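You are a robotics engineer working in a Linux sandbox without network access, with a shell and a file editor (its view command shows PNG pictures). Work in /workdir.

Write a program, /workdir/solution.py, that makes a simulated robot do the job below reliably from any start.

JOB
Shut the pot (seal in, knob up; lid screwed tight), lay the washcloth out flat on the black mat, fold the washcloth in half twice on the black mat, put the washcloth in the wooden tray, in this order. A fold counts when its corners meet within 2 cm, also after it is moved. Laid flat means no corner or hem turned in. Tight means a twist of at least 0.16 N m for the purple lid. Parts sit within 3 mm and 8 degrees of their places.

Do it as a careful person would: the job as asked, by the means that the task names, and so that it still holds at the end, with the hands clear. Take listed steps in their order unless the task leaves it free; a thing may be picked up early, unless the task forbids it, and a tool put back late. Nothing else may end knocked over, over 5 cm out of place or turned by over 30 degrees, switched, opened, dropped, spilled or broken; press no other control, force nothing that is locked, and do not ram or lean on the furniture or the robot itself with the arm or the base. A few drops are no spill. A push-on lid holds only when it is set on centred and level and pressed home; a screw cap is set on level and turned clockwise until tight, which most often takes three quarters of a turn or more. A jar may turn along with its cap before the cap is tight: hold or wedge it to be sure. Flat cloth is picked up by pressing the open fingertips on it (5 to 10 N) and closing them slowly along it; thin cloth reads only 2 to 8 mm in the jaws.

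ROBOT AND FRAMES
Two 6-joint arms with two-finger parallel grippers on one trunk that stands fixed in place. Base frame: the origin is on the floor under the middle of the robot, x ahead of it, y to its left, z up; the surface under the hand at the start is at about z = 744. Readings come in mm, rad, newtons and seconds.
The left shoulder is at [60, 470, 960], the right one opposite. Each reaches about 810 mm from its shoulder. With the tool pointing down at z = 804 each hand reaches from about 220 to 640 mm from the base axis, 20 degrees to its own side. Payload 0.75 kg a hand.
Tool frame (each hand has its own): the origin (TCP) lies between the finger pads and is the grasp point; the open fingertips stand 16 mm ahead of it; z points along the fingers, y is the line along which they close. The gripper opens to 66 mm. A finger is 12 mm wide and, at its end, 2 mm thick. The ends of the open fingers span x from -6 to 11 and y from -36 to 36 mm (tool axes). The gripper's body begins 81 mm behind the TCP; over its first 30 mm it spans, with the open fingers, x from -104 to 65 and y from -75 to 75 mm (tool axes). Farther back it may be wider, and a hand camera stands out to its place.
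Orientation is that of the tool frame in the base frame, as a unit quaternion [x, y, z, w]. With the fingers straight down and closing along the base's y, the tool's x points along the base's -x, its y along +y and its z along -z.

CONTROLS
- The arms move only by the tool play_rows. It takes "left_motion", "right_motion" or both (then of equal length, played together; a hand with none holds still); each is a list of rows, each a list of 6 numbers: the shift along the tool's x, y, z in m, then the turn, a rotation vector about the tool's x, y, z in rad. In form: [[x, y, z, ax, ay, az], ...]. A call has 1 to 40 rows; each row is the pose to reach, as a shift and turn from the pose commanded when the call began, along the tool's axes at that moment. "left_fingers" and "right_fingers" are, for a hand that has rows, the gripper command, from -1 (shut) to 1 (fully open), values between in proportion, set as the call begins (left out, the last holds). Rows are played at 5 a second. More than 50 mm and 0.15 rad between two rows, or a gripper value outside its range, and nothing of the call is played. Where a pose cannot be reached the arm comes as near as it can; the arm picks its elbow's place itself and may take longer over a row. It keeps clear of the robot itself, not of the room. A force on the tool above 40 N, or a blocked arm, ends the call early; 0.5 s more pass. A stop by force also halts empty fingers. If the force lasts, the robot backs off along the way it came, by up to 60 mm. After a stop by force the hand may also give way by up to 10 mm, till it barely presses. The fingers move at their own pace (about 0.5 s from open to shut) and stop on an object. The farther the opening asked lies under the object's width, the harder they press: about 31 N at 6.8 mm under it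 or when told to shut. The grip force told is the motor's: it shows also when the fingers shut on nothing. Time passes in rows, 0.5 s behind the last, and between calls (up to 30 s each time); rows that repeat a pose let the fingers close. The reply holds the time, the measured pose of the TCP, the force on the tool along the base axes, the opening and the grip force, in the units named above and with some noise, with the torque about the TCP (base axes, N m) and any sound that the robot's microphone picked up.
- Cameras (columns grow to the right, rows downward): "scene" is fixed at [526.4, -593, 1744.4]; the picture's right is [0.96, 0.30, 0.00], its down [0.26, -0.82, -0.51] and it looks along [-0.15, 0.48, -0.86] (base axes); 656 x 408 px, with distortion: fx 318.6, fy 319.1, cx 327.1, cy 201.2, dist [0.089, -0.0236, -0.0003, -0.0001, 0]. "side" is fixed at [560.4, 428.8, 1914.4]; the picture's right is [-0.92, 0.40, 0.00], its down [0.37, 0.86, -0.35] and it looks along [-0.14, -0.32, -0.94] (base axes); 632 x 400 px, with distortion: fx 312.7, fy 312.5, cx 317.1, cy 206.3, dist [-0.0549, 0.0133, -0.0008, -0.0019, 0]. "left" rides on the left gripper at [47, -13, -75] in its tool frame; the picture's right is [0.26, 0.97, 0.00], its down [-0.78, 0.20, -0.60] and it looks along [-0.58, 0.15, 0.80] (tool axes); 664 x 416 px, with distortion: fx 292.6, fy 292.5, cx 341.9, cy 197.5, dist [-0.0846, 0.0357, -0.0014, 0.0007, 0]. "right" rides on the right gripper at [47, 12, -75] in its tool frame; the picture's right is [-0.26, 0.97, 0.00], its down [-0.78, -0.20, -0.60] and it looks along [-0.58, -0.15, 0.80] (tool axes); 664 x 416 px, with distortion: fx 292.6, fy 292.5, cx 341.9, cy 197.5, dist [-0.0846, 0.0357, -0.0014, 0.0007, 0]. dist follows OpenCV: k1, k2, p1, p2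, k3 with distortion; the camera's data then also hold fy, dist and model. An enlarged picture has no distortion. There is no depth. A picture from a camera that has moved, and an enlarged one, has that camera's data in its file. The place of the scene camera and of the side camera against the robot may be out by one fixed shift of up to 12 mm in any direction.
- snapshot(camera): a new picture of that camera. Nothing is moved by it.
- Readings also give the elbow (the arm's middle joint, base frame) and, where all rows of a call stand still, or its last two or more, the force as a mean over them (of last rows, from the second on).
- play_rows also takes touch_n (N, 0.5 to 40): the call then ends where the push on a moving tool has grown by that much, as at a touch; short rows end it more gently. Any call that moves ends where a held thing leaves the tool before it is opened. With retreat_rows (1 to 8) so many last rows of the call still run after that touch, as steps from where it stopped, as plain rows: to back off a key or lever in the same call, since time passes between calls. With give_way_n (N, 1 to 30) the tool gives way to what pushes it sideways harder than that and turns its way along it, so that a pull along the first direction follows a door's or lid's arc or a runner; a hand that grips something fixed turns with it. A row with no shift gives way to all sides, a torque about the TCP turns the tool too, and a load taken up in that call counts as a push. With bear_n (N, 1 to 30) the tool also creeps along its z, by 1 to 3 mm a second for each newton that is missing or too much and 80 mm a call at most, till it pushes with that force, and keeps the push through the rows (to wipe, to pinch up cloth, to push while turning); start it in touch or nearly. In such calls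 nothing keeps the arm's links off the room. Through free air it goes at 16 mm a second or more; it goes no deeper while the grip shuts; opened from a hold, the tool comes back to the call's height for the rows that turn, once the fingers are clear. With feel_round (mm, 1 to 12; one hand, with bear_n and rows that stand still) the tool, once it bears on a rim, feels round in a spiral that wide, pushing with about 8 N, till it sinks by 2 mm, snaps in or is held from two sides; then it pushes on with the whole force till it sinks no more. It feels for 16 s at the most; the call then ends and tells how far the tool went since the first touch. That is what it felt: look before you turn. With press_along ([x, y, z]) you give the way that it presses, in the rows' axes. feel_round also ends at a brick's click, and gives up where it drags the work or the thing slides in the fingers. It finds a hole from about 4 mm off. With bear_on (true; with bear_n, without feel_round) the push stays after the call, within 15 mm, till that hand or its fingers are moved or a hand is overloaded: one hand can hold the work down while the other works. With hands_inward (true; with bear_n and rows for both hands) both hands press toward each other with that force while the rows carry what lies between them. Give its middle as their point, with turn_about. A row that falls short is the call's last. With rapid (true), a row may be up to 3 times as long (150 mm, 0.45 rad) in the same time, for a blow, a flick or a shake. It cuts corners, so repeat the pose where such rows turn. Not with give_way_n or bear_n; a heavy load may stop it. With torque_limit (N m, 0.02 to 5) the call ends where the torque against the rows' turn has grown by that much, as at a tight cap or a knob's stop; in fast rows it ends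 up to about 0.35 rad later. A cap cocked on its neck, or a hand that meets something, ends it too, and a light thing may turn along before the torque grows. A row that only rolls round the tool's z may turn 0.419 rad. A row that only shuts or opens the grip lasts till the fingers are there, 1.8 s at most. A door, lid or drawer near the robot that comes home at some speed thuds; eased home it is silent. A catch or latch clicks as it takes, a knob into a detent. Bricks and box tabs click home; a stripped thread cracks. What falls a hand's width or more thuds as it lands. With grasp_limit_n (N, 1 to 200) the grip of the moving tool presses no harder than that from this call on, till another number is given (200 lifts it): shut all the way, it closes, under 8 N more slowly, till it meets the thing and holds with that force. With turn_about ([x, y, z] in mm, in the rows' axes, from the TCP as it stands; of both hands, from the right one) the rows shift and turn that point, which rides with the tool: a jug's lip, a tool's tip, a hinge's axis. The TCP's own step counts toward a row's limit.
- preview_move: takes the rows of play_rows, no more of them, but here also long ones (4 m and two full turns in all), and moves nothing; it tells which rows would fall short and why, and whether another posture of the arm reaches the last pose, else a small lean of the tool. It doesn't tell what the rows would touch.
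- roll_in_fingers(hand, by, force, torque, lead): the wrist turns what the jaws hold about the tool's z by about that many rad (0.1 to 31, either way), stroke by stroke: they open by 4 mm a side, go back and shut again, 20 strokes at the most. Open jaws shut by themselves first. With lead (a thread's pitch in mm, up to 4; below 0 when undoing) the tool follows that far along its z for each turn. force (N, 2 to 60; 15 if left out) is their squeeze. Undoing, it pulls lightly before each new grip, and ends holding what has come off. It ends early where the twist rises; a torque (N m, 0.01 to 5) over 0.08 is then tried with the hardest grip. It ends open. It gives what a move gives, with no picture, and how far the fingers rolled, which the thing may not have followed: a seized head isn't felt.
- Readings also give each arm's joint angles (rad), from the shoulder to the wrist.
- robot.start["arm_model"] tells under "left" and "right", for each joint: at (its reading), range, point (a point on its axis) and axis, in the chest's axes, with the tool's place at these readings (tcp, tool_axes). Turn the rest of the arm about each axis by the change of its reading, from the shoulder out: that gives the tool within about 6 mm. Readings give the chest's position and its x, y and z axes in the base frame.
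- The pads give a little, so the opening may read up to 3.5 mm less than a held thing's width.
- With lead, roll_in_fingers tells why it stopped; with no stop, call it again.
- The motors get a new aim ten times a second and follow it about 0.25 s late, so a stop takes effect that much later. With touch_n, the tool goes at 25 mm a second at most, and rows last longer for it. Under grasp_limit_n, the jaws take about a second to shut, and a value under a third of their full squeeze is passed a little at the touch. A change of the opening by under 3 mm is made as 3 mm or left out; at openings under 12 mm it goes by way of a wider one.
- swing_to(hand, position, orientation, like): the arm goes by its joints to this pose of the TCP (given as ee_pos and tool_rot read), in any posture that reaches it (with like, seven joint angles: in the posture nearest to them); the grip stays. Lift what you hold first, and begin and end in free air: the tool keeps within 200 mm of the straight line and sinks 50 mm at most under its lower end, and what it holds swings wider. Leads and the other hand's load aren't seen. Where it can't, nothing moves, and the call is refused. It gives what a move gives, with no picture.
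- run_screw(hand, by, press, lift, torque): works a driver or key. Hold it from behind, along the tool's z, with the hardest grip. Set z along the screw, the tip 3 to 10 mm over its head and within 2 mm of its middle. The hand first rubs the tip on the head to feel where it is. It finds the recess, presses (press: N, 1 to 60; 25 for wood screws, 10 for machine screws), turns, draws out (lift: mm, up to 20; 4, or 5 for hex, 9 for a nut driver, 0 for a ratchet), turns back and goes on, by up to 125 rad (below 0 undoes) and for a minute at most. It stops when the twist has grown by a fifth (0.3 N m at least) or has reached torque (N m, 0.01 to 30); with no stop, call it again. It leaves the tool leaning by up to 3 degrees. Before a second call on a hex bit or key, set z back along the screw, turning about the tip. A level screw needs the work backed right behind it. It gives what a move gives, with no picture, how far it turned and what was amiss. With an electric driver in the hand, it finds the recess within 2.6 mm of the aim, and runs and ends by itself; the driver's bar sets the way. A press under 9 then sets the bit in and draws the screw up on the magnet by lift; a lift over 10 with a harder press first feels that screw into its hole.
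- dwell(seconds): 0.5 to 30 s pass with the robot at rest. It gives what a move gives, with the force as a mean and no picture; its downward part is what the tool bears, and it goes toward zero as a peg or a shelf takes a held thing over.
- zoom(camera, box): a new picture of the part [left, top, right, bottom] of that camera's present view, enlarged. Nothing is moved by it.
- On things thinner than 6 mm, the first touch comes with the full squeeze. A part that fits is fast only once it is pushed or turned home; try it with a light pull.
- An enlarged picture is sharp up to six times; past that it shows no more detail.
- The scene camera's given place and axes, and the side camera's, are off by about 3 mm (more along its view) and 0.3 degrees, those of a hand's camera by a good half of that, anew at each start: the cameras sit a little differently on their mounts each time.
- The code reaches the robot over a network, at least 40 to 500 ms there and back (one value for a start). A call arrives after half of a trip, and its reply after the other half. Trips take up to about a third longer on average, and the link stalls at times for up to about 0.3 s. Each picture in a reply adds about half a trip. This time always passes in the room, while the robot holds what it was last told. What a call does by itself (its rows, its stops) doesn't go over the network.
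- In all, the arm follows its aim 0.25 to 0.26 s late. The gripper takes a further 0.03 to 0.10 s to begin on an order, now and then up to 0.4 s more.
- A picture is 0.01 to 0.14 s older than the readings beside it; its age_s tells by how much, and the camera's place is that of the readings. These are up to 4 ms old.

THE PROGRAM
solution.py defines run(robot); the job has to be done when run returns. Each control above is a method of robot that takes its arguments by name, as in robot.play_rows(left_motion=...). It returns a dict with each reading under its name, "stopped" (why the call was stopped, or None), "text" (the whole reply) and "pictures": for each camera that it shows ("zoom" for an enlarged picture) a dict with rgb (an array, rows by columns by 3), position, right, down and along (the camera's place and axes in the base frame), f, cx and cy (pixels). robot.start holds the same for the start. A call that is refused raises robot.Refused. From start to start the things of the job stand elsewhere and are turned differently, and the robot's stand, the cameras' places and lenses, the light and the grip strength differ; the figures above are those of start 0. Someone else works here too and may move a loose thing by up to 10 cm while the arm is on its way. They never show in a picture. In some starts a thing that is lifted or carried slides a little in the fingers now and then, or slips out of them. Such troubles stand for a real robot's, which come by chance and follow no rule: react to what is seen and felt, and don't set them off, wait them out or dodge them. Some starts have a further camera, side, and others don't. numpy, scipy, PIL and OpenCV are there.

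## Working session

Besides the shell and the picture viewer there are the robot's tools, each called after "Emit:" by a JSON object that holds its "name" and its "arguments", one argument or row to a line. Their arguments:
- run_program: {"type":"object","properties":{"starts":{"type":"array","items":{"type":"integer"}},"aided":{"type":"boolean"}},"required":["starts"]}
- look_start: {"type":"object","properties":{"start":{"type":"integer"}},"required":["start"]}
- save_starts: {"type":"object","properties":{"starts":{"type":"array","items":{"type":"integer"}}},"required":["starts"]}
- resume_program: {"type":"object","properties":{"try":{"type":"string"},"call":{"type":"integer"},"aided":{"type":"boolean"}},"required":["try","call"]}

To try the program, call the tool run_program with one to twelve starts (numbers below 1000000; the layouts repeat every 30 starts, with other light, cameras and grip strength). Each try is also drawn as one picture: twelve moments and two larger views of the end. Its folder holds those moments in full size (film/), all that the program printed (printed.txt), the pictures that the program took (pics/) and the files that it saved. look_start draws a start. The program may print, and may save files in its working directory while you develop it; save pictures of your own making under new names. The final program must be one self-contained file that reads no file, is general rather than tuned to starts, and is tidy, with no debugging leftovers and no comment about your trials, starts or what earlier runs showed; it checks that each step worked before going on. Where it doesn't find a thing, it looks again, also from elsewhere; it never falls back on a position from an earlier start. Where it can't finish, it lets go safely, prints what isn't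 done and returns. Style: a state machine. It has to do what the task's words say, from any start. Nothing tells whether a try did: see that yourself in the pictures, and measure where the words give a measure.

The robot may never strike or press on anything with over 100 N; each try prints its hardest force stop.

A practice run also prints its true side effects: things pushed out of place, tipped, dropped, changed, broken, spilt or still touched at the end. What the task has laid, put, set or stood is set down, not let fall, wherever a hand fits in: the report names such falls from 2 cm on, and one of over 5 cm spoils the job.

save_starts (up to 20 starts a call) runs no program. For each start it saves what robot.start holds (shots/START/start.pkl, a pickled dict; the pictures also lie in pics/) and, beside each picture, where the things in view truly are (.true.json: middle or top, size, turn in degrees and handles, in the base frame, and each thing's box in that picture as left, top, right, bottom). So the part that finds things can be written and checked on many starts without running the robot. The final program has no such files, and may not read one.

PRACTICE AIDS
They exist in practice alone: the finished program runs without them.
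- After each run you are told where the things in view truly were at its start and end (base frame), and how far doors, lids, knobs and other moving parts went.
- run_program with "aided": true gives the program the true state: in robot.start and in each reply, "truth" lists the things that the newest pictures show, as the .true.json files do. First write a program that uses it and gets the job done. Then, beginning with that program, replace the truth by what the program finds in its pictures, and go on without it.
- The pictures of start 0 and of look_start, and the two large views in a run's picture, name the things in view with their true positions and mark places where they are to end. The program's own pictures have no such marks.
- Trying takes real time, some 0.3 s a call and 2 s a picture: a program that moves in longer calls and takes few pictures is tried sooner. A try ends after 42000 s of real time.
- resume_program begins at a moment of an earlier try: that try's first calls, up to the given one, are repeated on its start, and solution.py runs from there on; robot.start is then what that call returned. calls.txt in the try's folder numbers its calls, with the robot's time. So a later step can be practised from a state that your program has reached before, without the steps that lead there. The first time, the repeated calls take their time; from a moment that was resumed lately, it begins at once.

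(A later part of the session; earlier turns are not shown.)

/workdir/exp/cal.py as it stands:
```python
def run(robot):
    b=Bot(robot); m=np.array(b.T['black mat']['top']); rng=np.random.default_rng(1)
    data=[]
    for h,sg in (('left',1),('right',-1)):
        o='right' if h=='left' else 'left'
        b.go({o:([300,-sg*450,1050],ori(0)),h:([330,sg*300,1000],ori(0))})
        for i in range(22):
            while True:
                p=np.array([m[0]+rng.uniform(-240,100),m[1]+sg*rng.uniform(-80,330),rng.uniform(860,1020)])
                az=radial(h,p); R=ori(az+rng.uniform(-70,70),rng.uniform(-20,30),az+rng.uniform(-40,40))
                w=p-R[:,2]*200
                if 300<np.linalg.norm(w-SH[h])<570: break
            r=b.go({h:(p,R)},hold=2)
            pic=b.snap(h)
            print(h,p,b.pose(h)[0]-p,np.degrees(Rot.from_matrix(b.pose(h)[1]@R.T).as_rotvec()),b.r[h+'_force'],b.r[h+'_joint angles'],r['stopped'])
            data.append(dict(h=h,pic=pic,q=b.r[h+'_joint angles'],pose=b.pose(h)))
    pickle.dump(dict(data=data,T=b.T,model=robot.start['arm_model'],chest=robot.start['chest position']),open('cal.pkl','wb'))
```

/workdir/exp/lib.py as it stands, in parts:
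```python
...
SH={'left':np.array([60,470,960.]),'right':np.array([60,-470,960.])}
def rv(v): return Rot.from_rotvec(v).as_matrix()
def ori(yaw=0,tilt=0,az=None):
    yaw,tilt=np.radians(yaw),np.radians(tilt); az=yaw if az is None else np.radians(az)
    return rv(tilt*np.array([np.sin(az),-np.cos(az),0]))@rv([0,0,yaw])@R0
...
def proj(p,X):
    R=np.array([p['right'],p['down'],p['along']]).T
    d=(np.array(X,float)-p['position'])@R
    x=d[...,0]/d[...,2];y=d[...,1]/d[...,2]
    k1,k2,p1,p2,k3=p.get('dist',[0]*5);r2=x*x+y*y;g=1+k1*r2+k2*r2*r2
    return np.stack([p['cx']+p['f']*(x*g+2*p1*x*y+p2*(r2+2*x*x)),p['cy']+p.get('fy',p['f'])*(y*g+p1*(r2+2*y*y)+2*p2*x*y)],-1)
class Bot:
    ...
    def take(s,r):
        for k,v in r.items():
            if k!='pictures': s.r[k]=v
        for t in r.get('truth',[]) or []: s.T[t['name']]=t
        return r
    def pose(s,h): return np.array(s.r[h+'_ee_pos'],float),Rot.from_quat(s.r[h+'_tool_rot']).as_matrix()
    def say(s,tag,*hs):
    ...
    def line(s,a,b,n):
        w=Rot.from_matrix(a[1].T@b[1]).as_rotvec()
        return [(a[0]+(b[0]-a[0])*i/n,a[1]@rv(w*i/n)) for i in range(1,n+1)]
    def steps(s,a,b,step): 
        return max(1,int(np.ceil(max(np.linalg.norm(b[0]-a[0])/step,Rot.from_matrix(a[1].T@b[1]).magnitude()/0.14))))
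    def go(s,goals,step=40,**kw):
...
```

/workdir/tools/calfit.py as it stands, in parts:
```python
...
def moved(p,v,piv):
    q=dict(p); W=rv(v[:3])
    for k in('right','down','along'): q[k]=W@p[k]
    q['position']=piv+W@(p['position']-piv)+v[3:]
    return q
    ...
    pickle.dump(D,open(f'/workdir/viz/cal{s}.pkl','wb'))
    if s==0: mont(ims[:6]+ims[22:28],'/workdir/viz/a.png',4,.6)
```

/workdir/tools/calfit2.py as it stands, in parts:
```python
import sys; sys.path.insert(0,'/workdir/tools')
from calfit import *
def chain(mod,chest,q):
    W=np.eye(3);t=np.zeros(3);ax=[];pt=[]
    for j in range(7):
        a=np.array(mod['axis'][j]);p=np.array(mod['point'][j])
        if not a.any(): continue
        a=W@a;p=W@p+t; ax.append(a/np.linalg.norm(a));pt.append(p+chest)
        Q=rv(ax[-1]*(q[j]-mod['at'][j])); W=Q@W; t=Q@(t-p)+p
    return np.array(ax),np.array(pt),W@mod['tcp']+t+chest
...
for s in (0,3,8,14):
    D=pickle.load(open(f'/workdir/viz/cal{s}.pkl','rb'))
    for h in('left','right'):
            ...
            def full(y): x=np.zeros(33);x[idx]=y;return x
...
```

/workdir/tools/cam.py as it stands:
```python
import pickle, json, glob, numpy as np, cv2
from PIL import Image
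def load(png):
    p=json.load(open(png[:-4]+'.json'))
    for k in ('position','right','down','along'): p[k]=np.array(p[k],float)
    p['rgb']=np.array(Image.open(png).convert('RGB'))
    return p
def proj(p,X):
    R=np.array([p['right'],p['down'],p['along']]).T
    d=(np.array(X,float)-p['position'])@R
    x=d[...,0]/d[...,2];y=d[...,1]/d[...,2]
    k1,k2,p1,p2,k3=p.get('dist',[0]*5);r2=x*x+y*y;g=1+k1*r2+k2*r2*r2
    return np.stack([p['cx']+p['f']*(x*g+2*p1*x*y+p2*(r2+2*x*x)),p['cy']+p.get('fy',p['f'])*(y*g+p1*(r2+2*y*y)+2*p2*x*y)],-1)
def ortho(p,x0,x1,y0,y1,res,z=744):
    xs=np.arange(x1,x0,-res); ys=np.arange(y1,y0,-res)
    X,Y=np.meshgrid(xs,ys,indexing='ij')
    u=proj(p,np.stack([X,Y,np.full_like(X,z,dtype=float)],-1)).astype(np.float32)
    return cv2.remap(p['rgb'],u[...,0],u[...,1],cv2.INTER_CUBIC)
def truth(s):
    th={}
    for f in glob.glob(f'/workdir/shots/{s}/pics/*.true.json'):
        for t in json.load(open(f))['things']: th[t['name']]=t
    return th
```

```bash
cd /workdir; cat > tools/calfit3.py <<'E'
import sys; sys.path.insert(0,'/workdir/tools')
from calfit import *
src=open('/workdir/tools/calfit2.py').read(); exec(src[src.index('def chain'):src.index('def err')])
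G={'joint':(6,.05),'trot':(3,.005),'tpos':(3,2),'sag':(6,.03),'base':(3,8),'brot':(3,.01),'back':(6,.01),'scale':(6,.02),'len':(3,5),'sin':(12,.01),'foc':(1,.01)}
def basis(d):
    ax,pt=d['ax'],d['pt'];p,R=d['pose']
    J=np.array([np.r_[ax[j],np.cross(ax[j],p-pt[j])] for j in range(6)])
    tq=np.array([np.cross((pt[4]+p)/2-pt[j],[0,0,-1])@ax[j] for j in range(6)])/500
    q=np.array(d['q'])[[0,1,3,4,5,6]]; Z=np.zeros((3,3))
    u=lambda v:v/np.linalg.norm(v)
    return {'joint':J,'trot':np.c_[R.T,Z],'tpos':np.c_[Z,R.T],'sag':J*tq[:,None],'base':np.c_[Z,np.eye(3)],'brot':np.c_[np.eye(3),np.cross(np.eye(3),p-pt[0])],
      'back':J*d['dir'][:,None],'scale':J*(q-[.7,.4,1.4,0,1.2,0])[:,None],'len':np.c_[Z,[u(pt[2]-pt[1]),u(pt[4]-pt[2]),R[:,2]]],'sin':np.r_[J*np.sin(q)[:,None],J*np.cos(q)[:,None]],'foc':np.zeros((1,6))}
sets=['joint trot tpos','joint trot tpos sag','joint trot tpos base','joint trot tpos len','joint trot tpos sag base','joint trot tpos scale','joint trot tpos scale sag','joint trot tpos sin sag','joint trot tpos sag base scale','joint trot tpos sag base back','joint trot tpos sag base brot','joint trot tpos sag base foc',' '.join(G)]
out={}
for s in (0,3,8,14):
    D=pickle.load(open(f'/workdir/viz/cal{s}.pkl','rb'))
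    for h in('left','right'):
        L=[d for d in D['data'] if d['h']==h]; prev=None
        for d in L:
            d['ax'],d['pt'],tcp=chain(D['model'][h],np.array(D['chest']),d['q'])
            q=np.array(d['q'])[[0,1,3,4,5,6]]; d['dir']=np.sign(q-prev) if prev is not None else 0*q; prev=q
            d['B']=basis(d)
        L=[d for d in L if d['ns']>=3]
        for d in L:
            f=lambda v:((proj(moved(d['pic'],v,d['pose'][0]),d['M'][0])-d['M'][1])*d['M'][2]).sum(1)
            r=f(d['v']); e=[1e-5]*3+[1e-2]*3; J=np.array([(f(d['v']+np.eye(6)[i]*e[i])-r)/e[i] for i in range(6)]).T
            pc=dict(d['pic']); d['pic']=dict(pc,f=pc['f']*1.001,fy=pc['fy']*1.001); jf=(f(d['v'])-r)/.001; d['pic']=pc
            k=np.abs(r)<1.2; d['r'],d['J'],d['jf']=r[k],J[k],jf[k]
        for name in sets:
            ks=name.split(); sig=np.concatenate([[G[k][1]]*G[k][0] for k in ks])
            A=[];y=[]
            for d in L:
                B=np.concatenate([d['B'][k] for k in ks]); a=d['J']@B.T
                if 'foc' in ks: a[:,-1]=d['jf']
                A.append(a); y.append(d['J']@d['v']-d['r'])
            A=np.concatenate(A)*sig;y=np.concatenate(y)
            x=np.linalg.solve(A.T@A/9+np.eye(len(sig)),A.T@y/9); rms=np.sqrt(np.mean((A@x-y)**2)); x*=sig
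            out.setdefault(name,[]).append(rms)
            if name==sets[-1] or name==sets[6]:
                i=0;t=''
                for k in ks:
                    v=x[i:i+G[k][0]];i+=G[k][0]
                    if k not in('sin','back','brot'): t+=f' {k}'+np.array2string(np.degrees(v) if G[k][1]<1 else v)
                print(s,h,t)
        out.setdefault('floor',[]).append(np.sqrt(np.mean(np.concatenate([d['r'] for d in L])**2)))
for k,v in out.items(): print('%-40s'%k[:40],' '.join('%.2f'%x for x in v))
E
time python3 tools/calfit3.py
```

```text
0 left  joint[ 0.5  0.3 -1.1  0.2 -1.2  3.5] trot[-0.4 -0.3 -0. ] tpos[ 3.9 -3.1  1. ] scale[ 0.9  2.1  1.  -0.2  0.9  0.2] sag[ 0.  -1.2  1.8  2.1  2.6 -0. ]
0 left  joint[-0.4  0.1 -0.7  0.1 -1.4  3.2] trot[-0.2 -0.2 -0. ] tpos[ 1.2 -0.7 -0.1] sag[ 0.  -0.5  0.1 -0.   0.   0. ] base[-10.4   0.6  -4.5] scale[ 0.2  0.4  0.  -0.1  0.   0.1] len[ 3.1  1.9 -0.9] foc[-0.2]
0 right  joint[ 1.2  0.6  0.2 -1.9 -3.6 -0.5] trot[ 0.  -0.4 -0.1] tpos[-0.2  3.3  0.5] scale[ 1.1  1.9  0.1 -0.4 -0.1  0.2] sag[ 0.  -2.3  2.3 -2.2 -1.4  0. ]
0 right  joint[ 0.3 -0.5 -0.5 -2.  -2.5 -1. ] trot[-0.  -0.2 -0. ] tpos[-0.7  0.8 -0.1] sag[ 0.   0.3 -0.6  0.3 -0.4 -0. ] base[-16.1  -2.2  -3.5] scale[ 0.1  0.   0.3  0.   0.2 -0.2] len[ 2.8  0.5 -0.9] foc[-0.3]
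3 left  joint[-0.5 -0.6  1.2  2.8 -2.2  2.4] trot[ 0.  -0.3 -0. ] tpos[0.5 0.6 4.7] scale[ 1.1  1.7  0.6 -0.4  0.7  0.3] sag[ 0.  -1.2  0.7 -0.5  1.8 -0. ]
3 left  joint[-1.1 -0.2 -0.5  2.6 -1.8  1.9] trot[ 0.1 -0.2 -0. ] tpos[-1.7  1.4  0.2] sag[ 0.  -0.1  0.3 -0.3 -0.3  0. ] base[-12.1   2.3  -2.4] scale[0.4 0.3 0.1 0.1 0.1 0.1] len[1.1 0.9 1.3] foc[-0.1]
3 right  joint[-0.8 -1.6  1.3  2.6 -0.8 -6.7] trot[ 0.4 -0.8 -0.1] tpos[ 5.7  4.3 -6.8] scale[ 0.4 -0.9  0.4  0.   0.7 -0.1] sag[ 0.   2.  -2.1 -1.5  0.3 -0. ]
3 right  joint[-0.6 -0.9  1.3  2.8 -0.3 -7.4] trot[ 0.4 -0.8 -0.1] tpos[ 1.4  2.8 -1. ] sag[ 0.   1.3 -3.7  0.9 -3.7 -0. ] base[-6.7 -4.3  1.9] scale[-0.3 -1.1 -0.2  1.1  0.3  0.2] len[ 3.   5.1 -6. ] foc[-1.5]
8 left  joint[ 0.3 -0.2 -0.6 -2.   1.5  1.2] trot[ 0.1 -0.3 -0. ] tpos[-1.6  3.   1. ] scale[ 0.1  0.2  0.5 -0.2  0.3 -0.1] sag[ 0.   0.4  0.1 -0.2  0.7 -0. ]
8 left  joint[ 0.2 -0.4  0.2 -1.9  1.3  1.5] trot[ 0.1 -0.2 -0. ] tpos[-0.7  1.4  0.2] sag[ 0.   0.  -0.   0.1 -0.5 -0. ] base[ 3.4  1.7 -1.3] scale[ 0.2  0.1  0.1 -0.2  0.1 -0.1] len[2.5 2.2 1.3] foc[-0.1]
8 right  joint[-1.4 -1.3  1.   3.3  1.2 -3.4] trot[-0.3 -0.1 -0. ] tpos[ 2.2 -2.2  0.9] scale[ 0.3 -0.1 -0.1 -0.2 -0.2  0. ] sag[ 0.   0.4 -0.8  0.1  0.5 -0. ]
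8 right  joint[-1.4 -0.3  0.2  3.6  1.2 -3.4] trot[-0.2  0.1 -0. ] tpos[ 0.8 -1.   0. ] sag[ 0.   0.3 -0.5  0.2 -0.6 -0. ] base[ 2.4 -6.6  1.5] scale[ 0.  -0.1  0.2  0.1 -0.1  0. ] len[1.8 1.5 0.2] foc[-0.2]
14 left  joint[-0.   0.1 -0.5  0.3  0.2 -4.8] trot[ 0.1 -0.5  0.1] tpos[-2.   0.3  2. ] scale[ 0.6  1.   0.5 -0.   0.4  0.1] sag[ 0.  -0.5  0.6  0.8  0.6 -0. ]
14 left  joint[-0.5 -0.6 -0.   0.3  0.  -4.7] trot[ 0.  -0.5  0.1] tpos[-2.7  0.1  0.1] sag[ 0.   0.2 -0.1 -0.  -0.3  0. ] base[-1.6  1.7 -3.4] scale[0.4 0.3 0.2 0.1 0.3 0.1] len[1.8 2.  0.6] foc[-0.1]
14 right  joint[ 1.2  0.4 -0.9 -4.1  0.3  2.7] trot[ 0.1 -0.1  0. ] tpos[ 0.6  0.7 -1.3] scale[ 0.3  0.6  0.6 -0.   0.6  0. ] sag[ 0.  -0.1  0.5 -0.3  1.3 -0. ]
14 right  joint[ 0.7  0.  -0.2 -4.1  0.3  2.5] trot[ 0.1 -0.1  0. ] tpos[ 0.4  0.2 -0. ] sag[ 0.  -0.2  0.1 -0.  -0.6 -0. ] base[-2.5 -1.  -0.8] scale[ 0.1  0.2  0.2  0.1  0.1 -0.1] len[ 2.7  2.4 -0.1] foc[-0.2]
joint trot tpos                          1.34 2.08 1.39 2.19 0.59 0.68 0.85 0.58
joint trot tpos sag                      1.21 1.93 1.09 2.13 0.53 0.65 0.73 0.57
joint trot tpos base                     0.56 0.59 0.49 2.16 0.54 0.51 0.65 0.55
joint trot tpos len                      1.30 1.83 1.12 2.18 0.48 0.67 0.82 0.56
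joint trot tpos sag base                 0.50 0.56 0.46 2.11 0.47 0.48 0.57 0.52
joint trot tpos scale                    0.83 1.41 0.61 2.10 0.48 0.57 0.46 0.44
joint trot tpos scale sag                0.70 1.38 0.57 2.09 0.47 0.57 0.44 0.42
joint trot tpos sin sag                  0.67 1.18 0.57 2.07 0.47 0.54 0.41 0.39
joint trot tpos sag base scale           0.41 0.48 0.39 2.08 0.38 0.46 0.42 0.41
joint trot tpos sag base back            0.47 0.54 0.42 2.10 0.46 0.44 0.52 0.50
joint trot tpos sag base brot            0.49 0.51 0.43 2.10 0.47 0.41 0.57 0.48
joint trot tpos sag base foc             0.48 0.54 0.46 2.02 0.46 0.47 0.55 0.49
joint trot tpos sag base brot back scale 0.37 0.34 0.34 1.91 0.34 0.33 0.37 0.35
floor                                    0.30 0.29 0.28 0.32 0.29 0.28 0.30 0.30
real	0m0.790s
user	0m0.855s
sys	0m0.074s
```

```bash
cd /workdir
cat > exp/hyst.py <<'E'
def run(robot):
    b=Bot(robot); rng=np.random.default_rng(2); data=[]
    b.go({'left':([400,300,900],ori(-25)),'right':([400,-300,900],ori(25))},hold=2)
    cmd={h:b.pose(h) for h in SH}; c0=dict(cmd)
    for i in range(70):
        sc=[1,.15,.05,.4][i%4] if i<60 else 0.02
        args={}
        for h in SH:
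            p,R=cmd[h]
            if i%4==0 and i<60: q=c0[h][0]+rng.uniform(-70,70,3); Q=rv(rng.uniform(-.3,.3,3))@c0[h][1]
            else: q=p+rng.uniform(-40,40,3)*sc; Q=rv(rng.uniform(-.2,.2,3)*sc)@R
            n=b.steps((p,R),(q,Q),30); L=b.line((p,R),(q,Q),n); L+=[L[-1]]*(9-n)
            L=L if i%4==0 else L[:4]
            args[h+'_motion']=[[float(x) for x in np.r_[R.T@(a-p)/1000,Rot.from_matrix(R.T@A).as_rotvec()]] for a,A in L]
            cmd[h]=L[-1]
        r=b.take(robot.play_rows(**args))
        data.append(dict(cmd=dict(cmd),r={k:v for k,v in r.items() if k!='truth'}))
    pickle.dump(dict(data=data,model=robot.start['arm_model'],chest=robot.start['chest position']),open('hy.pkl','wb'))
E
./mk exp/hyst.py
```

```text
(no output)
```

Emit:
{"name": "run_program", "arguments": {
  "starts": [0,33]
}}

```text
start 0: the program ran to its end; ended at 130 s after 71 calls; force stops 0; side effects: none; picture: runs/006_start0/film.png
truly, at the start (base frame, mm): body butter pot middle [329.0, 371.0, 766.0], turned -95.0 degrees; white seal middle [410.0, 619.0, 746.0], turned 43.0 degrees; purple lid middle [315.0, 464.0, 750.0], turned -130.0 degrees; washcloth middle [557.0, 480.0, 757.0], its own corners [[566.0, 472.0, 741.0], [602.0, 387.0, 741.0], [498.0, 544.0, 741.0], [534.0, 624.0, 746.0]], 30% lying open; black mat top [490.0, 50.0, 744.0], turned -90.0 degrees; cloth tray top [495.0, -363.0, 746.0], turned -90.0 degrees
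truly, at the end (base frame, mm): body butter pot middle [329.0, 371.0, 766.0], turned -95.0 degrees; white seal middle [410.0, 619.0, 746.0], turned 43.0 degrees; purple lid middle [315.0, 464.0, 750.0], turned -130.0 degrees; washcloth middle [557.0, 480.0, 757.0], its own corners [[566.0, 472.0, 741.0], [602.0, 387.0, 741.0], [498.0, 544.0, 741.0], [534.0, 624.0, 746.0]], 30% lying open; black mat top [490.0, 50.0, 744.0], turned -90.0 degrees; cloth tray top [495.0, -363.0, 746.0], turned -90.0 degrees; wooden tray middle [495.0, -363.0, 754.0], turned -90.0 degrees

start 33: the program ran to its end; ended at 132 s after 71 calls; force stops 0; side effects: none; picture: runs/006_start33/film.png
truly, at the start (base frame, mm): body butter pot middle [446.0, 355.0, 766.0], turned 69.0 degrees; white seal middle [415.0, 537.0, 746.0], turned -52.0 degrees; purple lid middle [506.0, 480.0, 751.0], turned 1.0 degrees; washcloth middle [615.0, 383.0, 757.0], its own corners [[627.0, 353.0, 745.0], [673.0, 286.0, 741.0], [543.0, 415.0, 745.0], [616.0, 528.0, 743.0]], 33% lying open; black mat top [590.0, 0.0, 744.0], turned -90.0 degrees; cloth tray top [541.0, -382.0, 746.0], turned -90.0 degrees
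truly, at the end (base frame, mm): body butter pot middle [446.0, 355.0, 766.0], turned 69.0 degrees; white seal middle [415.0, 537.0, 746.0], turned -52.0 degrees; purple lid middle [506.0, 480.0, 751.0], turned 1.0 degrees; washcloth middle [615.0, 383.0, 757.0], its own corners [[627.0, 353.0, 745.0], [673.0, 286.0, 741.0], [543.0, 415.0, 745.0], [616.0, 528.0, 743.0]], 33% lying open; black mat top [590.0, 0.0, 744.0], turned -90.0 degrees; cloth tray top [541.0, -382.0, 746.0], turned -90.0 degrees; wooden tray middle [541.0, -382.0, 754.0], turned -90.0 degrees
```

```bash
cd /workdir; cat > tools/hy.py <<'E'
import pickle, numpy as np, cv2
from scipy.spatial.transform import Rotation as Rot
np.set_printoptions(precision=1,suppress=True,linewidth=200)
def rv(v): return Rot.from_rotvec(v).as_matrix()
src=open('/workdir/tools/calfit2.py').read(); exec(src[src.index('def chain'):src.index('def err')])
im=np.full((4*220,6*300,3),255,np.uint8);row=0
for s in (0,33):
  D=pickle.load(open(f'runs/006_start{s}/hy.pkl','rb'))
  for h in('left','right'):
    E=[];Q=[]
    for d in D['data']:
        r=d['r'];p=np.array(r[h+'_ee_pos']);R=Rot.from_quat(r[h+'_tool_rot']).as_matrix()
        ax,pt,_=chain(D['model'][h],np.array(D['chest']),r[h+'_joint angles'])
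        J=np.array([np.r_[ax[j],np.cross(ax[j],p-pt[j])] for j in range(6)]).T
        c,C=d['cmd'][h]
        E.append(np.linalg.solve(J,np.r_[Rot.from_matrix(C@R.T).as_rotvec(),c-p])); Q.append(np.array(r[h+'_joint angles'])[[0,1,3,4,5,6]])
    E=np.array(E)*1000;Q=np.array(Q)*1000;dQ=np.diff(Q,axis=0);dC=np.diff(Q+E,axis=0);E=E[1:]
    for j in range(6):
        a=E[dQ[:,j]>3,j];b=E[dQ[:,j]<-3,j]
        print(s,h,j,'up %.1f+-%.1f down %.1f+-%.1f half %.1f'%(a.mean(),a.std(),b.mean(),b.std(),(a.mean()-b.mean())/2))
        cv2.line(im,(j*300,row*220+110),(j*300+290,row*220+110),(200,200,200))
        for k in range(len(E)):
            col=(255,0,0) if dQ[k,j]>3 else (0,0,255) if dQ[k,j]<-3 else (0,160,0)
            cv2.circle(im,(j*300+k*4,int(row*220+110-E[k,j]*3)),2,col,-1)
    row+=1
cv2.imwrite('viz/a.png',im[...,::-1])
E
python3 tools/hy.py
```

```text
0 left 0 up 6.3+-2.1 down 4.2+-1.9 half 1.1
0 left 1 up -0.3+-1.7 down -20.8+-6.4 half 10.3
0 left 2 up 11.5+-3.6 down 0.2+-4.2 half 5.6
0 left 3 up -0.3+-4.3 down -2.5+-3.1 half 1.1
0 left 4 up 8.4+-4.4 down 0.8+-3.4 half 3.8
0 left 5 up 8.5+-3.6 down 3.4+-5.3 half 2.6
0 right 0 up 2.9+-3.1 down -0.5+-2.4 half 1.7
0 right 1 up 25.9+-1.6 down 3.8+-3.5 half 11.1
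0 right 2 up -0.1+-2.7 down -12.4+-2.9 half 6.2
0 right 3 up -0.1+-5.2 down -1.6+-5.8 half 0.8
0 right 4 up 1.8+-2.8 down -4.5+-3.5 half 3.2
0 right 5 up 8.1+-6.3 down 2.2+-6.7 half 3.0
33 left 0 up -1.5+-2.4 down -3.9+-2.3 half 1.2
33 left 1 up -5.1+-5.4 down -25.6+-6.3 half 10.2
33 left 2 up 20.0+-6.1 down 5.9+-6.4 half 7.1
33 left 3 up 2.3+-3.3 down 0.9+-3.0 half 0.7
33 left 4 up 4.6+-4.4 down -2.1+-6.1 half 3.3
33 left 5 up 5.5+-2.9 down 3.2+-3.6 half 1.1
33 right 0 up 5.2+-3.1 down 2.7+-2.3 half 1.2
33 right 1 up 18.4+-2.8 down -2.1+-3.7 half 10.2
33 right 2 up 9.0+-4.7 down -6.8+-4.1 half 7.9
33 right 3 up -4.5+-6.2 down -5.6+-6.0 half 0.6
33 right 4 up 2.5+-3.6 down -3.5+-4.1 half 3.0
33 right 5 up 9.1+-6.0 down 4.4+-7.6 half 2.4
```

View /workdir/viz/a.png

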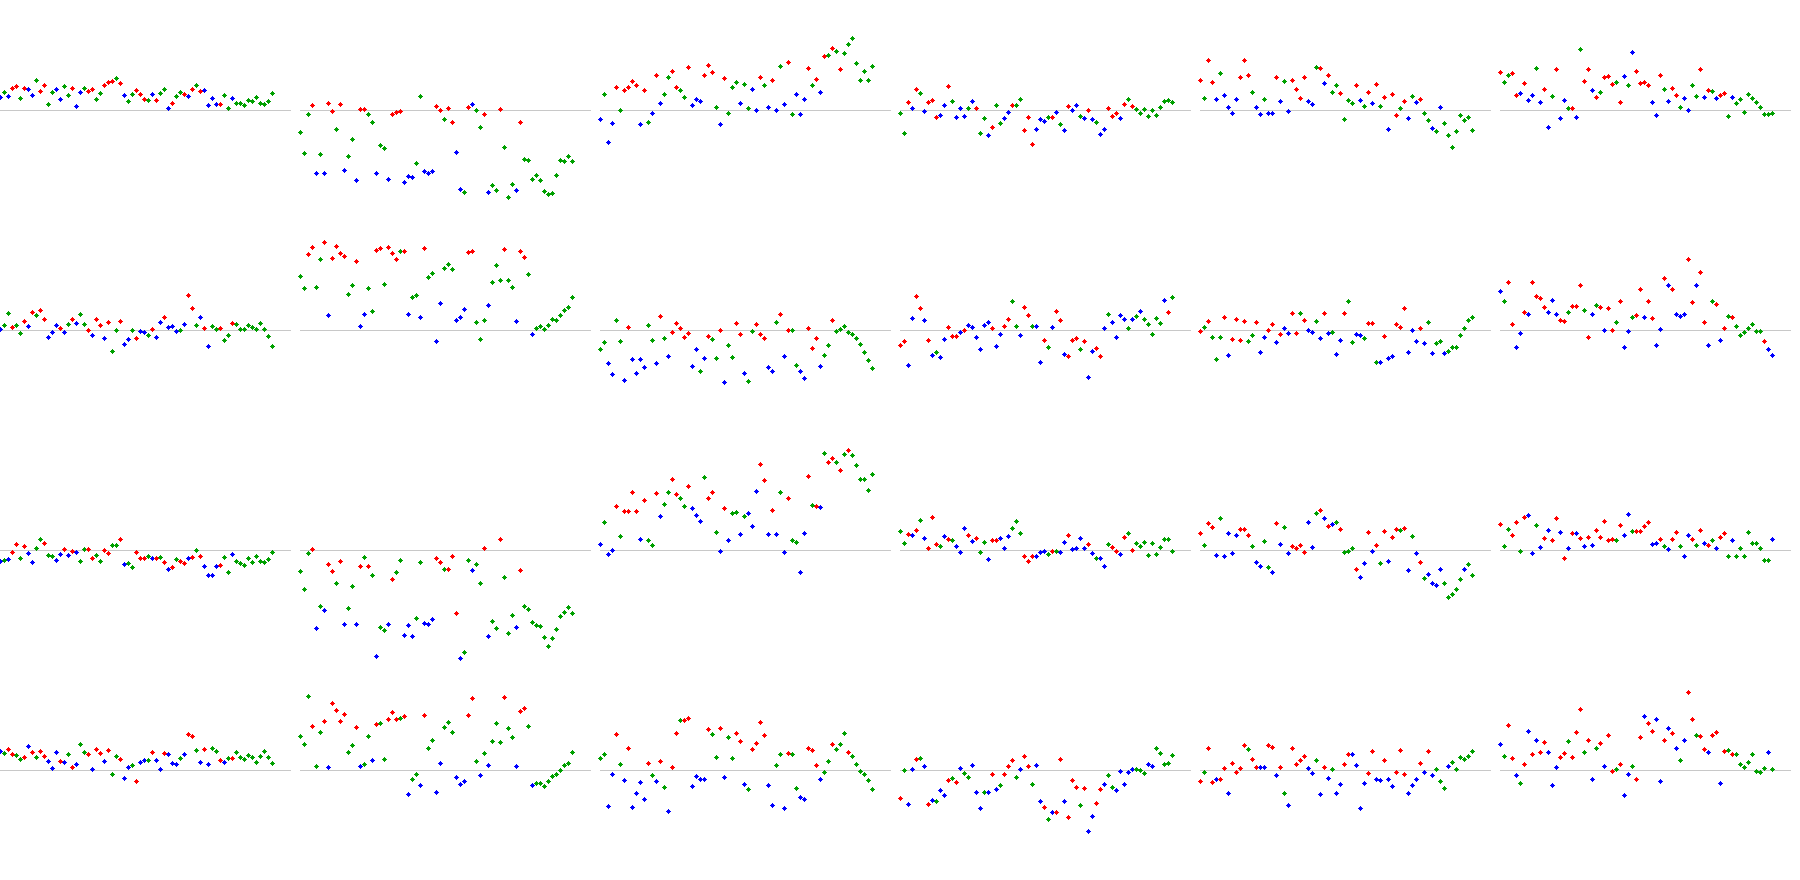

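```bash
cd /workdir; cat > tools/hy2.py <<'E'
import pickle, numpy as np, cv2
from scipy.spatial.transform import Rotation as Rot
np.set_printoptions(precision=2,suppress=True,linewidth=200)
def rv(v): return Rot.from_rotvec(v).as_matrix()
src=open('/workdir/tools/calfit2.py').read(); exec(src[src.index('def chain'):src.index('def err')])
for s in (0,33):
  D=pickle.load(open(f'runs/006_start{s}/hy.pkl','rb'))
  for h in('left','right'):
    E=[];Q=[];T=[]
    for d in D['data']:
        r=d['r'];p=np.array(r[h+'_ee_pos']);R=Rot.from_quat(r[h+'_tool_rot']).as_matrix()
        ax,pt,_=chain(D['model'][h],np.array(D['chest']),r[h+'_joint angles'])
        J=np.array([np.r_[ax[j],np.cross(ax[j],p-pt[j])] for j in range(6)]).T
        c,C=d['cmd'][h]
        E.append(np.linalg.solve(J,np.r_[Rot.from_matrix(C@R.T).as_rotvec(),c-p])); Q.append(np.array(r[h+'_joint angles'])[[0,1,3,4,5,6]])
        T.append(J.T@np.r_[r[h+'_moment'],np.array(r.get(h+'_mean force',r[h+'_force']))/1000])
    E=np.array(E)*1000;Q=np.array(Q)*1000;T=np.array(T);dQ=np.diff(Q,axis=0)
    k=np.arange(1,70); k=k[(k%4!=0)|(k>=60)]
    for j in range(6):
        x=T[k,j]-T[k-1,j];y=E[k,j]-E[k-1,j]; g=(x@y)/(x@x)
        a=T[1:][dQ[:,j]>3,j];b=T[1:][dQ[:,j]<-3,j]
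        print(s,h,j,'mrad/Nm %.1f res %.1f of %.1f'%(g,np.std(y-g*x),y.std()),' torque up %.2f+-%.2f down %.2f+-%.2f'%(a.mean(),a.std(),b.mean(),b.std()))
E
python3 tools/hy2.py
```

```text
0 left 0 mrad/Nm -3.7 res 2.6 of 2.7  torque up 0.03+-0.14 down -0.00+-0.16
0 left 1 mrad/Nm 1.3 res 9.9 of 9.9  torque up 0.07+-0.43 down 0.17+-0.29
0 left 2 mrad/Nm -4.7 res 4.1 of 7.9  torque up -1.32+-0.41 down 1.33+-0.35
0 left 3 mrad/Nm -15.1 res 3.9 of 4.2  torque up -0.02+-0.07 down 0.03+-0.06
0 left 4 mrad/Nm 2.7 res 5.3 of 5.8  torque up 0.24+-0.68 down -0.61+-0.60
0 left 5 mrad/Nm -7.0 res 6.3 of 6.4  torque up 0.00+-0.03 down 0.00+-0.03
0 right 0 mrad/Nm -6.3 res 3.2 of 3.4  torque up -0.03+-0.13 down 0.01+-0.12
0 right 1 mrad/Nm 5.3 res 8.7 of 8.9  torque up 0.09+-0.30 down 0.23+-0.16
0 right 2 mrad/Nm -5.5 res 3.4 of 7.9  torque up -1.18+-0.40 down 1.25+-0.31
0 right 3 mrad/Nm -7.9 res 4.3 of 4.4  torque up -0.03+-0.07 down 0.01+-0.05
0 right 4 mrad/Nm 5.6 res 4.4 of 5.8  torque up 0.43+-0.49 down -0.60+-0.46
0 right 5 mrad/Nm 45.5 res 5.7 of 6.0  torque up 0.00+-0.03 down -0.00+-0.03
33 left 0 mrad/Nm -4.2 res 2.4 of 2.5  torque up -0.03+-0.13 down 0.01+-0.14
33 left 1 mrad/Nm 4.3 res 10.1 of 10.3  torque up 0.01+-0.49 down 0.16+-0.29
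33 left 2 mrad/Nm -5.2 res 3.9 of 8.9  torque up -1.35+-0.40 down 1.37+-0.31
33 left 3 mrad/Nm -7.6 res 3.5 of 3.6  torque up -0.03+-0.08 down 0.00+-0.06
33 left 4 mrad/Nm 3.2 res 5.4 of 6.1  torque up 0.32+-0.68 down -0.71+-0.48
33 left 5 mrad/Nm -1.8 res 5.1 of 5.1  torque up 0.00+-0.03 down -0.01+-0.02
33 right 0 mrad/Nm -6.1 res 2.9 of 3.1  torque up -0.02+-0.13 down 0.02+-0.09
33 right 1 mrad/Nm 6.9 res 8.4 of 8.8  torque up 0.20+-0.38 down 0.10+-0.12
33 right 2 mrad/Nm -5.3 res 3.3 of 8.4  torque up -1.37+-0.29 down 1.52+-0.28
33 right 3 mrad/Nm -9.9 res 4.9 of 5.0  torque up -0.05+-0.09 down -0.00+-0.07
33 right 4 mrad/Nm 2.8 res 4.7 of 5.1  torque up 0.50+-0.50 down -0.66+-0.41
33 right 5 mrad/Nm -44.4 res 6.4 of 6.5  torque up 0.00+-0.03 down -0.00+-0.02
```

```bash
cd /workdir
cat > /tmp/col.py <<'E'
import sys; sys.path.insert(0,'/workdir/tools')
from cam import *
np.set_printoptions(precision=2,suppress=True,linewidth=200)
rows={}
for s in range(50):
    T=truth(s); m=np.array(T['black mat']['top'])
    for c in('scene','side'):
        p=load(f'shots/{s}/pics/000_{c}.png'); f=cv2.GaussianBlur(p['rgb'].astype(np.float32),(0,0),.7)+3
        def samp(X):
            u=proj(p,X).reshape(-1,2); ok=(u>0).all(1)&(u[:,0]<f.shape[1]-1)&(u[:,1]<f.shape[0]-1); u=np.round(u[ok]).astype(int); v=f[u[:,1],u[:,0]]
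            return np.c_[np.log(v[:,2]/v[:,0]),np.log(v[:,1]/np.sqrt(v[:,0]*v[:,2])),np.log(v.mean(1))]
        g=np.stack(np.meshgrid(np.linspace(-1,1,15),np.linspace(-1,1,15),[0]),-1).reshape(-1,3)
        tab=np.median(samp(m+[255,0,-4]+g*[20,400,0]),0)
        V={'mat':samp(m+g*170),'tray':samp(np.array(T['cloth tray']['top'])+g*70),'lid':samp(np.array(T['purple lid']['centre'])+[0,0,10]+g*10),'cloth':samp(np.array(T['washcloth']['centre'])+[0,0,10]+g*25),'butter':samp(np.array(T['body butter pot']['centre'])+[0,0,22]+g*5),'seal':samp(np.array(T['white seal']['centre'])+g*5),'wall':samp(m+[380,0,0]+g*[30,300,0]),'tabL':samp(m+[0,240,-4]+g*[200,8,0])}
        rows.setdefault('table',[]).append(tab)
        for k,v in V.items():
            if len(v): rows.setdefault(k,[]).append(np.median(v,0)-tab)
for k,v in rows.items(): print(k,[np.percentile(np.array(v)[:,i],[1,10,50,90,99]) for i in range(3)])
E
python3 /tmp/col.py | sed 's/array//g'
```

```text
table [([0.18, 0.24, 0.32, 0.4 , 0.49]), ([-0.01,  0.  ,  0.02,  0.04,  0.04]), ([4.37, 4.58, 4.73, 4.9 , 5.11])]
mat [([-0.38, -0.37, -0.34, -0.3 , -0.29]), ([-0.03, -0.03, -0.02, -0.02, -0.01]), ([-0.61, -0.52, -0.42, -0.3 , -0.14])]
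tray [([-1.03, -0.97, -0.74, -0.62, -0.59]), ([-0.06, -0.06, -0.05, -0.04, -0.03]), ([-0.36, -0.23, -0.05,  0.11,  0.3 ])]
lid [([-0.72, -0.7 , -0.63, -0.54, -0.47]), ([-0.56, -0.52, -0.47, -0.35, -0.21]), ([-1.09, -0.99, -0.72, -0.47, -0.3 ])]
cloth [([-1.49, -1.36, -1.19, -1.02, -0.93]), ([0.14, 0.16, 0.23, 0.3 , 0.33]), ([-0.18, -0.05,  0.12,  0.29,  0.36])]
butter [([-0.81, -0.74, -0.7 , -0.6 , -0.48]), ([0.02, 0.04, 0.07, 0.09, 0.1 ]), ([-0.12,  0.09,  0.42,  0.62,  0.87])]
seal [([-0.46, -0.45, -0.4 , -0.37, -0.26]), ([-0.02, -0.01, -0.  ,  0.01,  0.01]), ([-0.07,  0.08,  0.35,  0.59,  0.77])]
wall [([-0.7 , -0.68, -0.65, -0.61, -0.59]), ([0.06, 0.06, 0.08, 0.09, 0.1 ]), ([-0.21, -0.17, -0.08,  0.03,  0.15])]
tabL [([-0.08, -0.04, -0.  ,  0.02,  0.03]), ([-0.01, -0.01, -0.  ,  0.  ,  0.01]), ([-0.24, -0.08,  0.05,  0.17,  0.37])]
```

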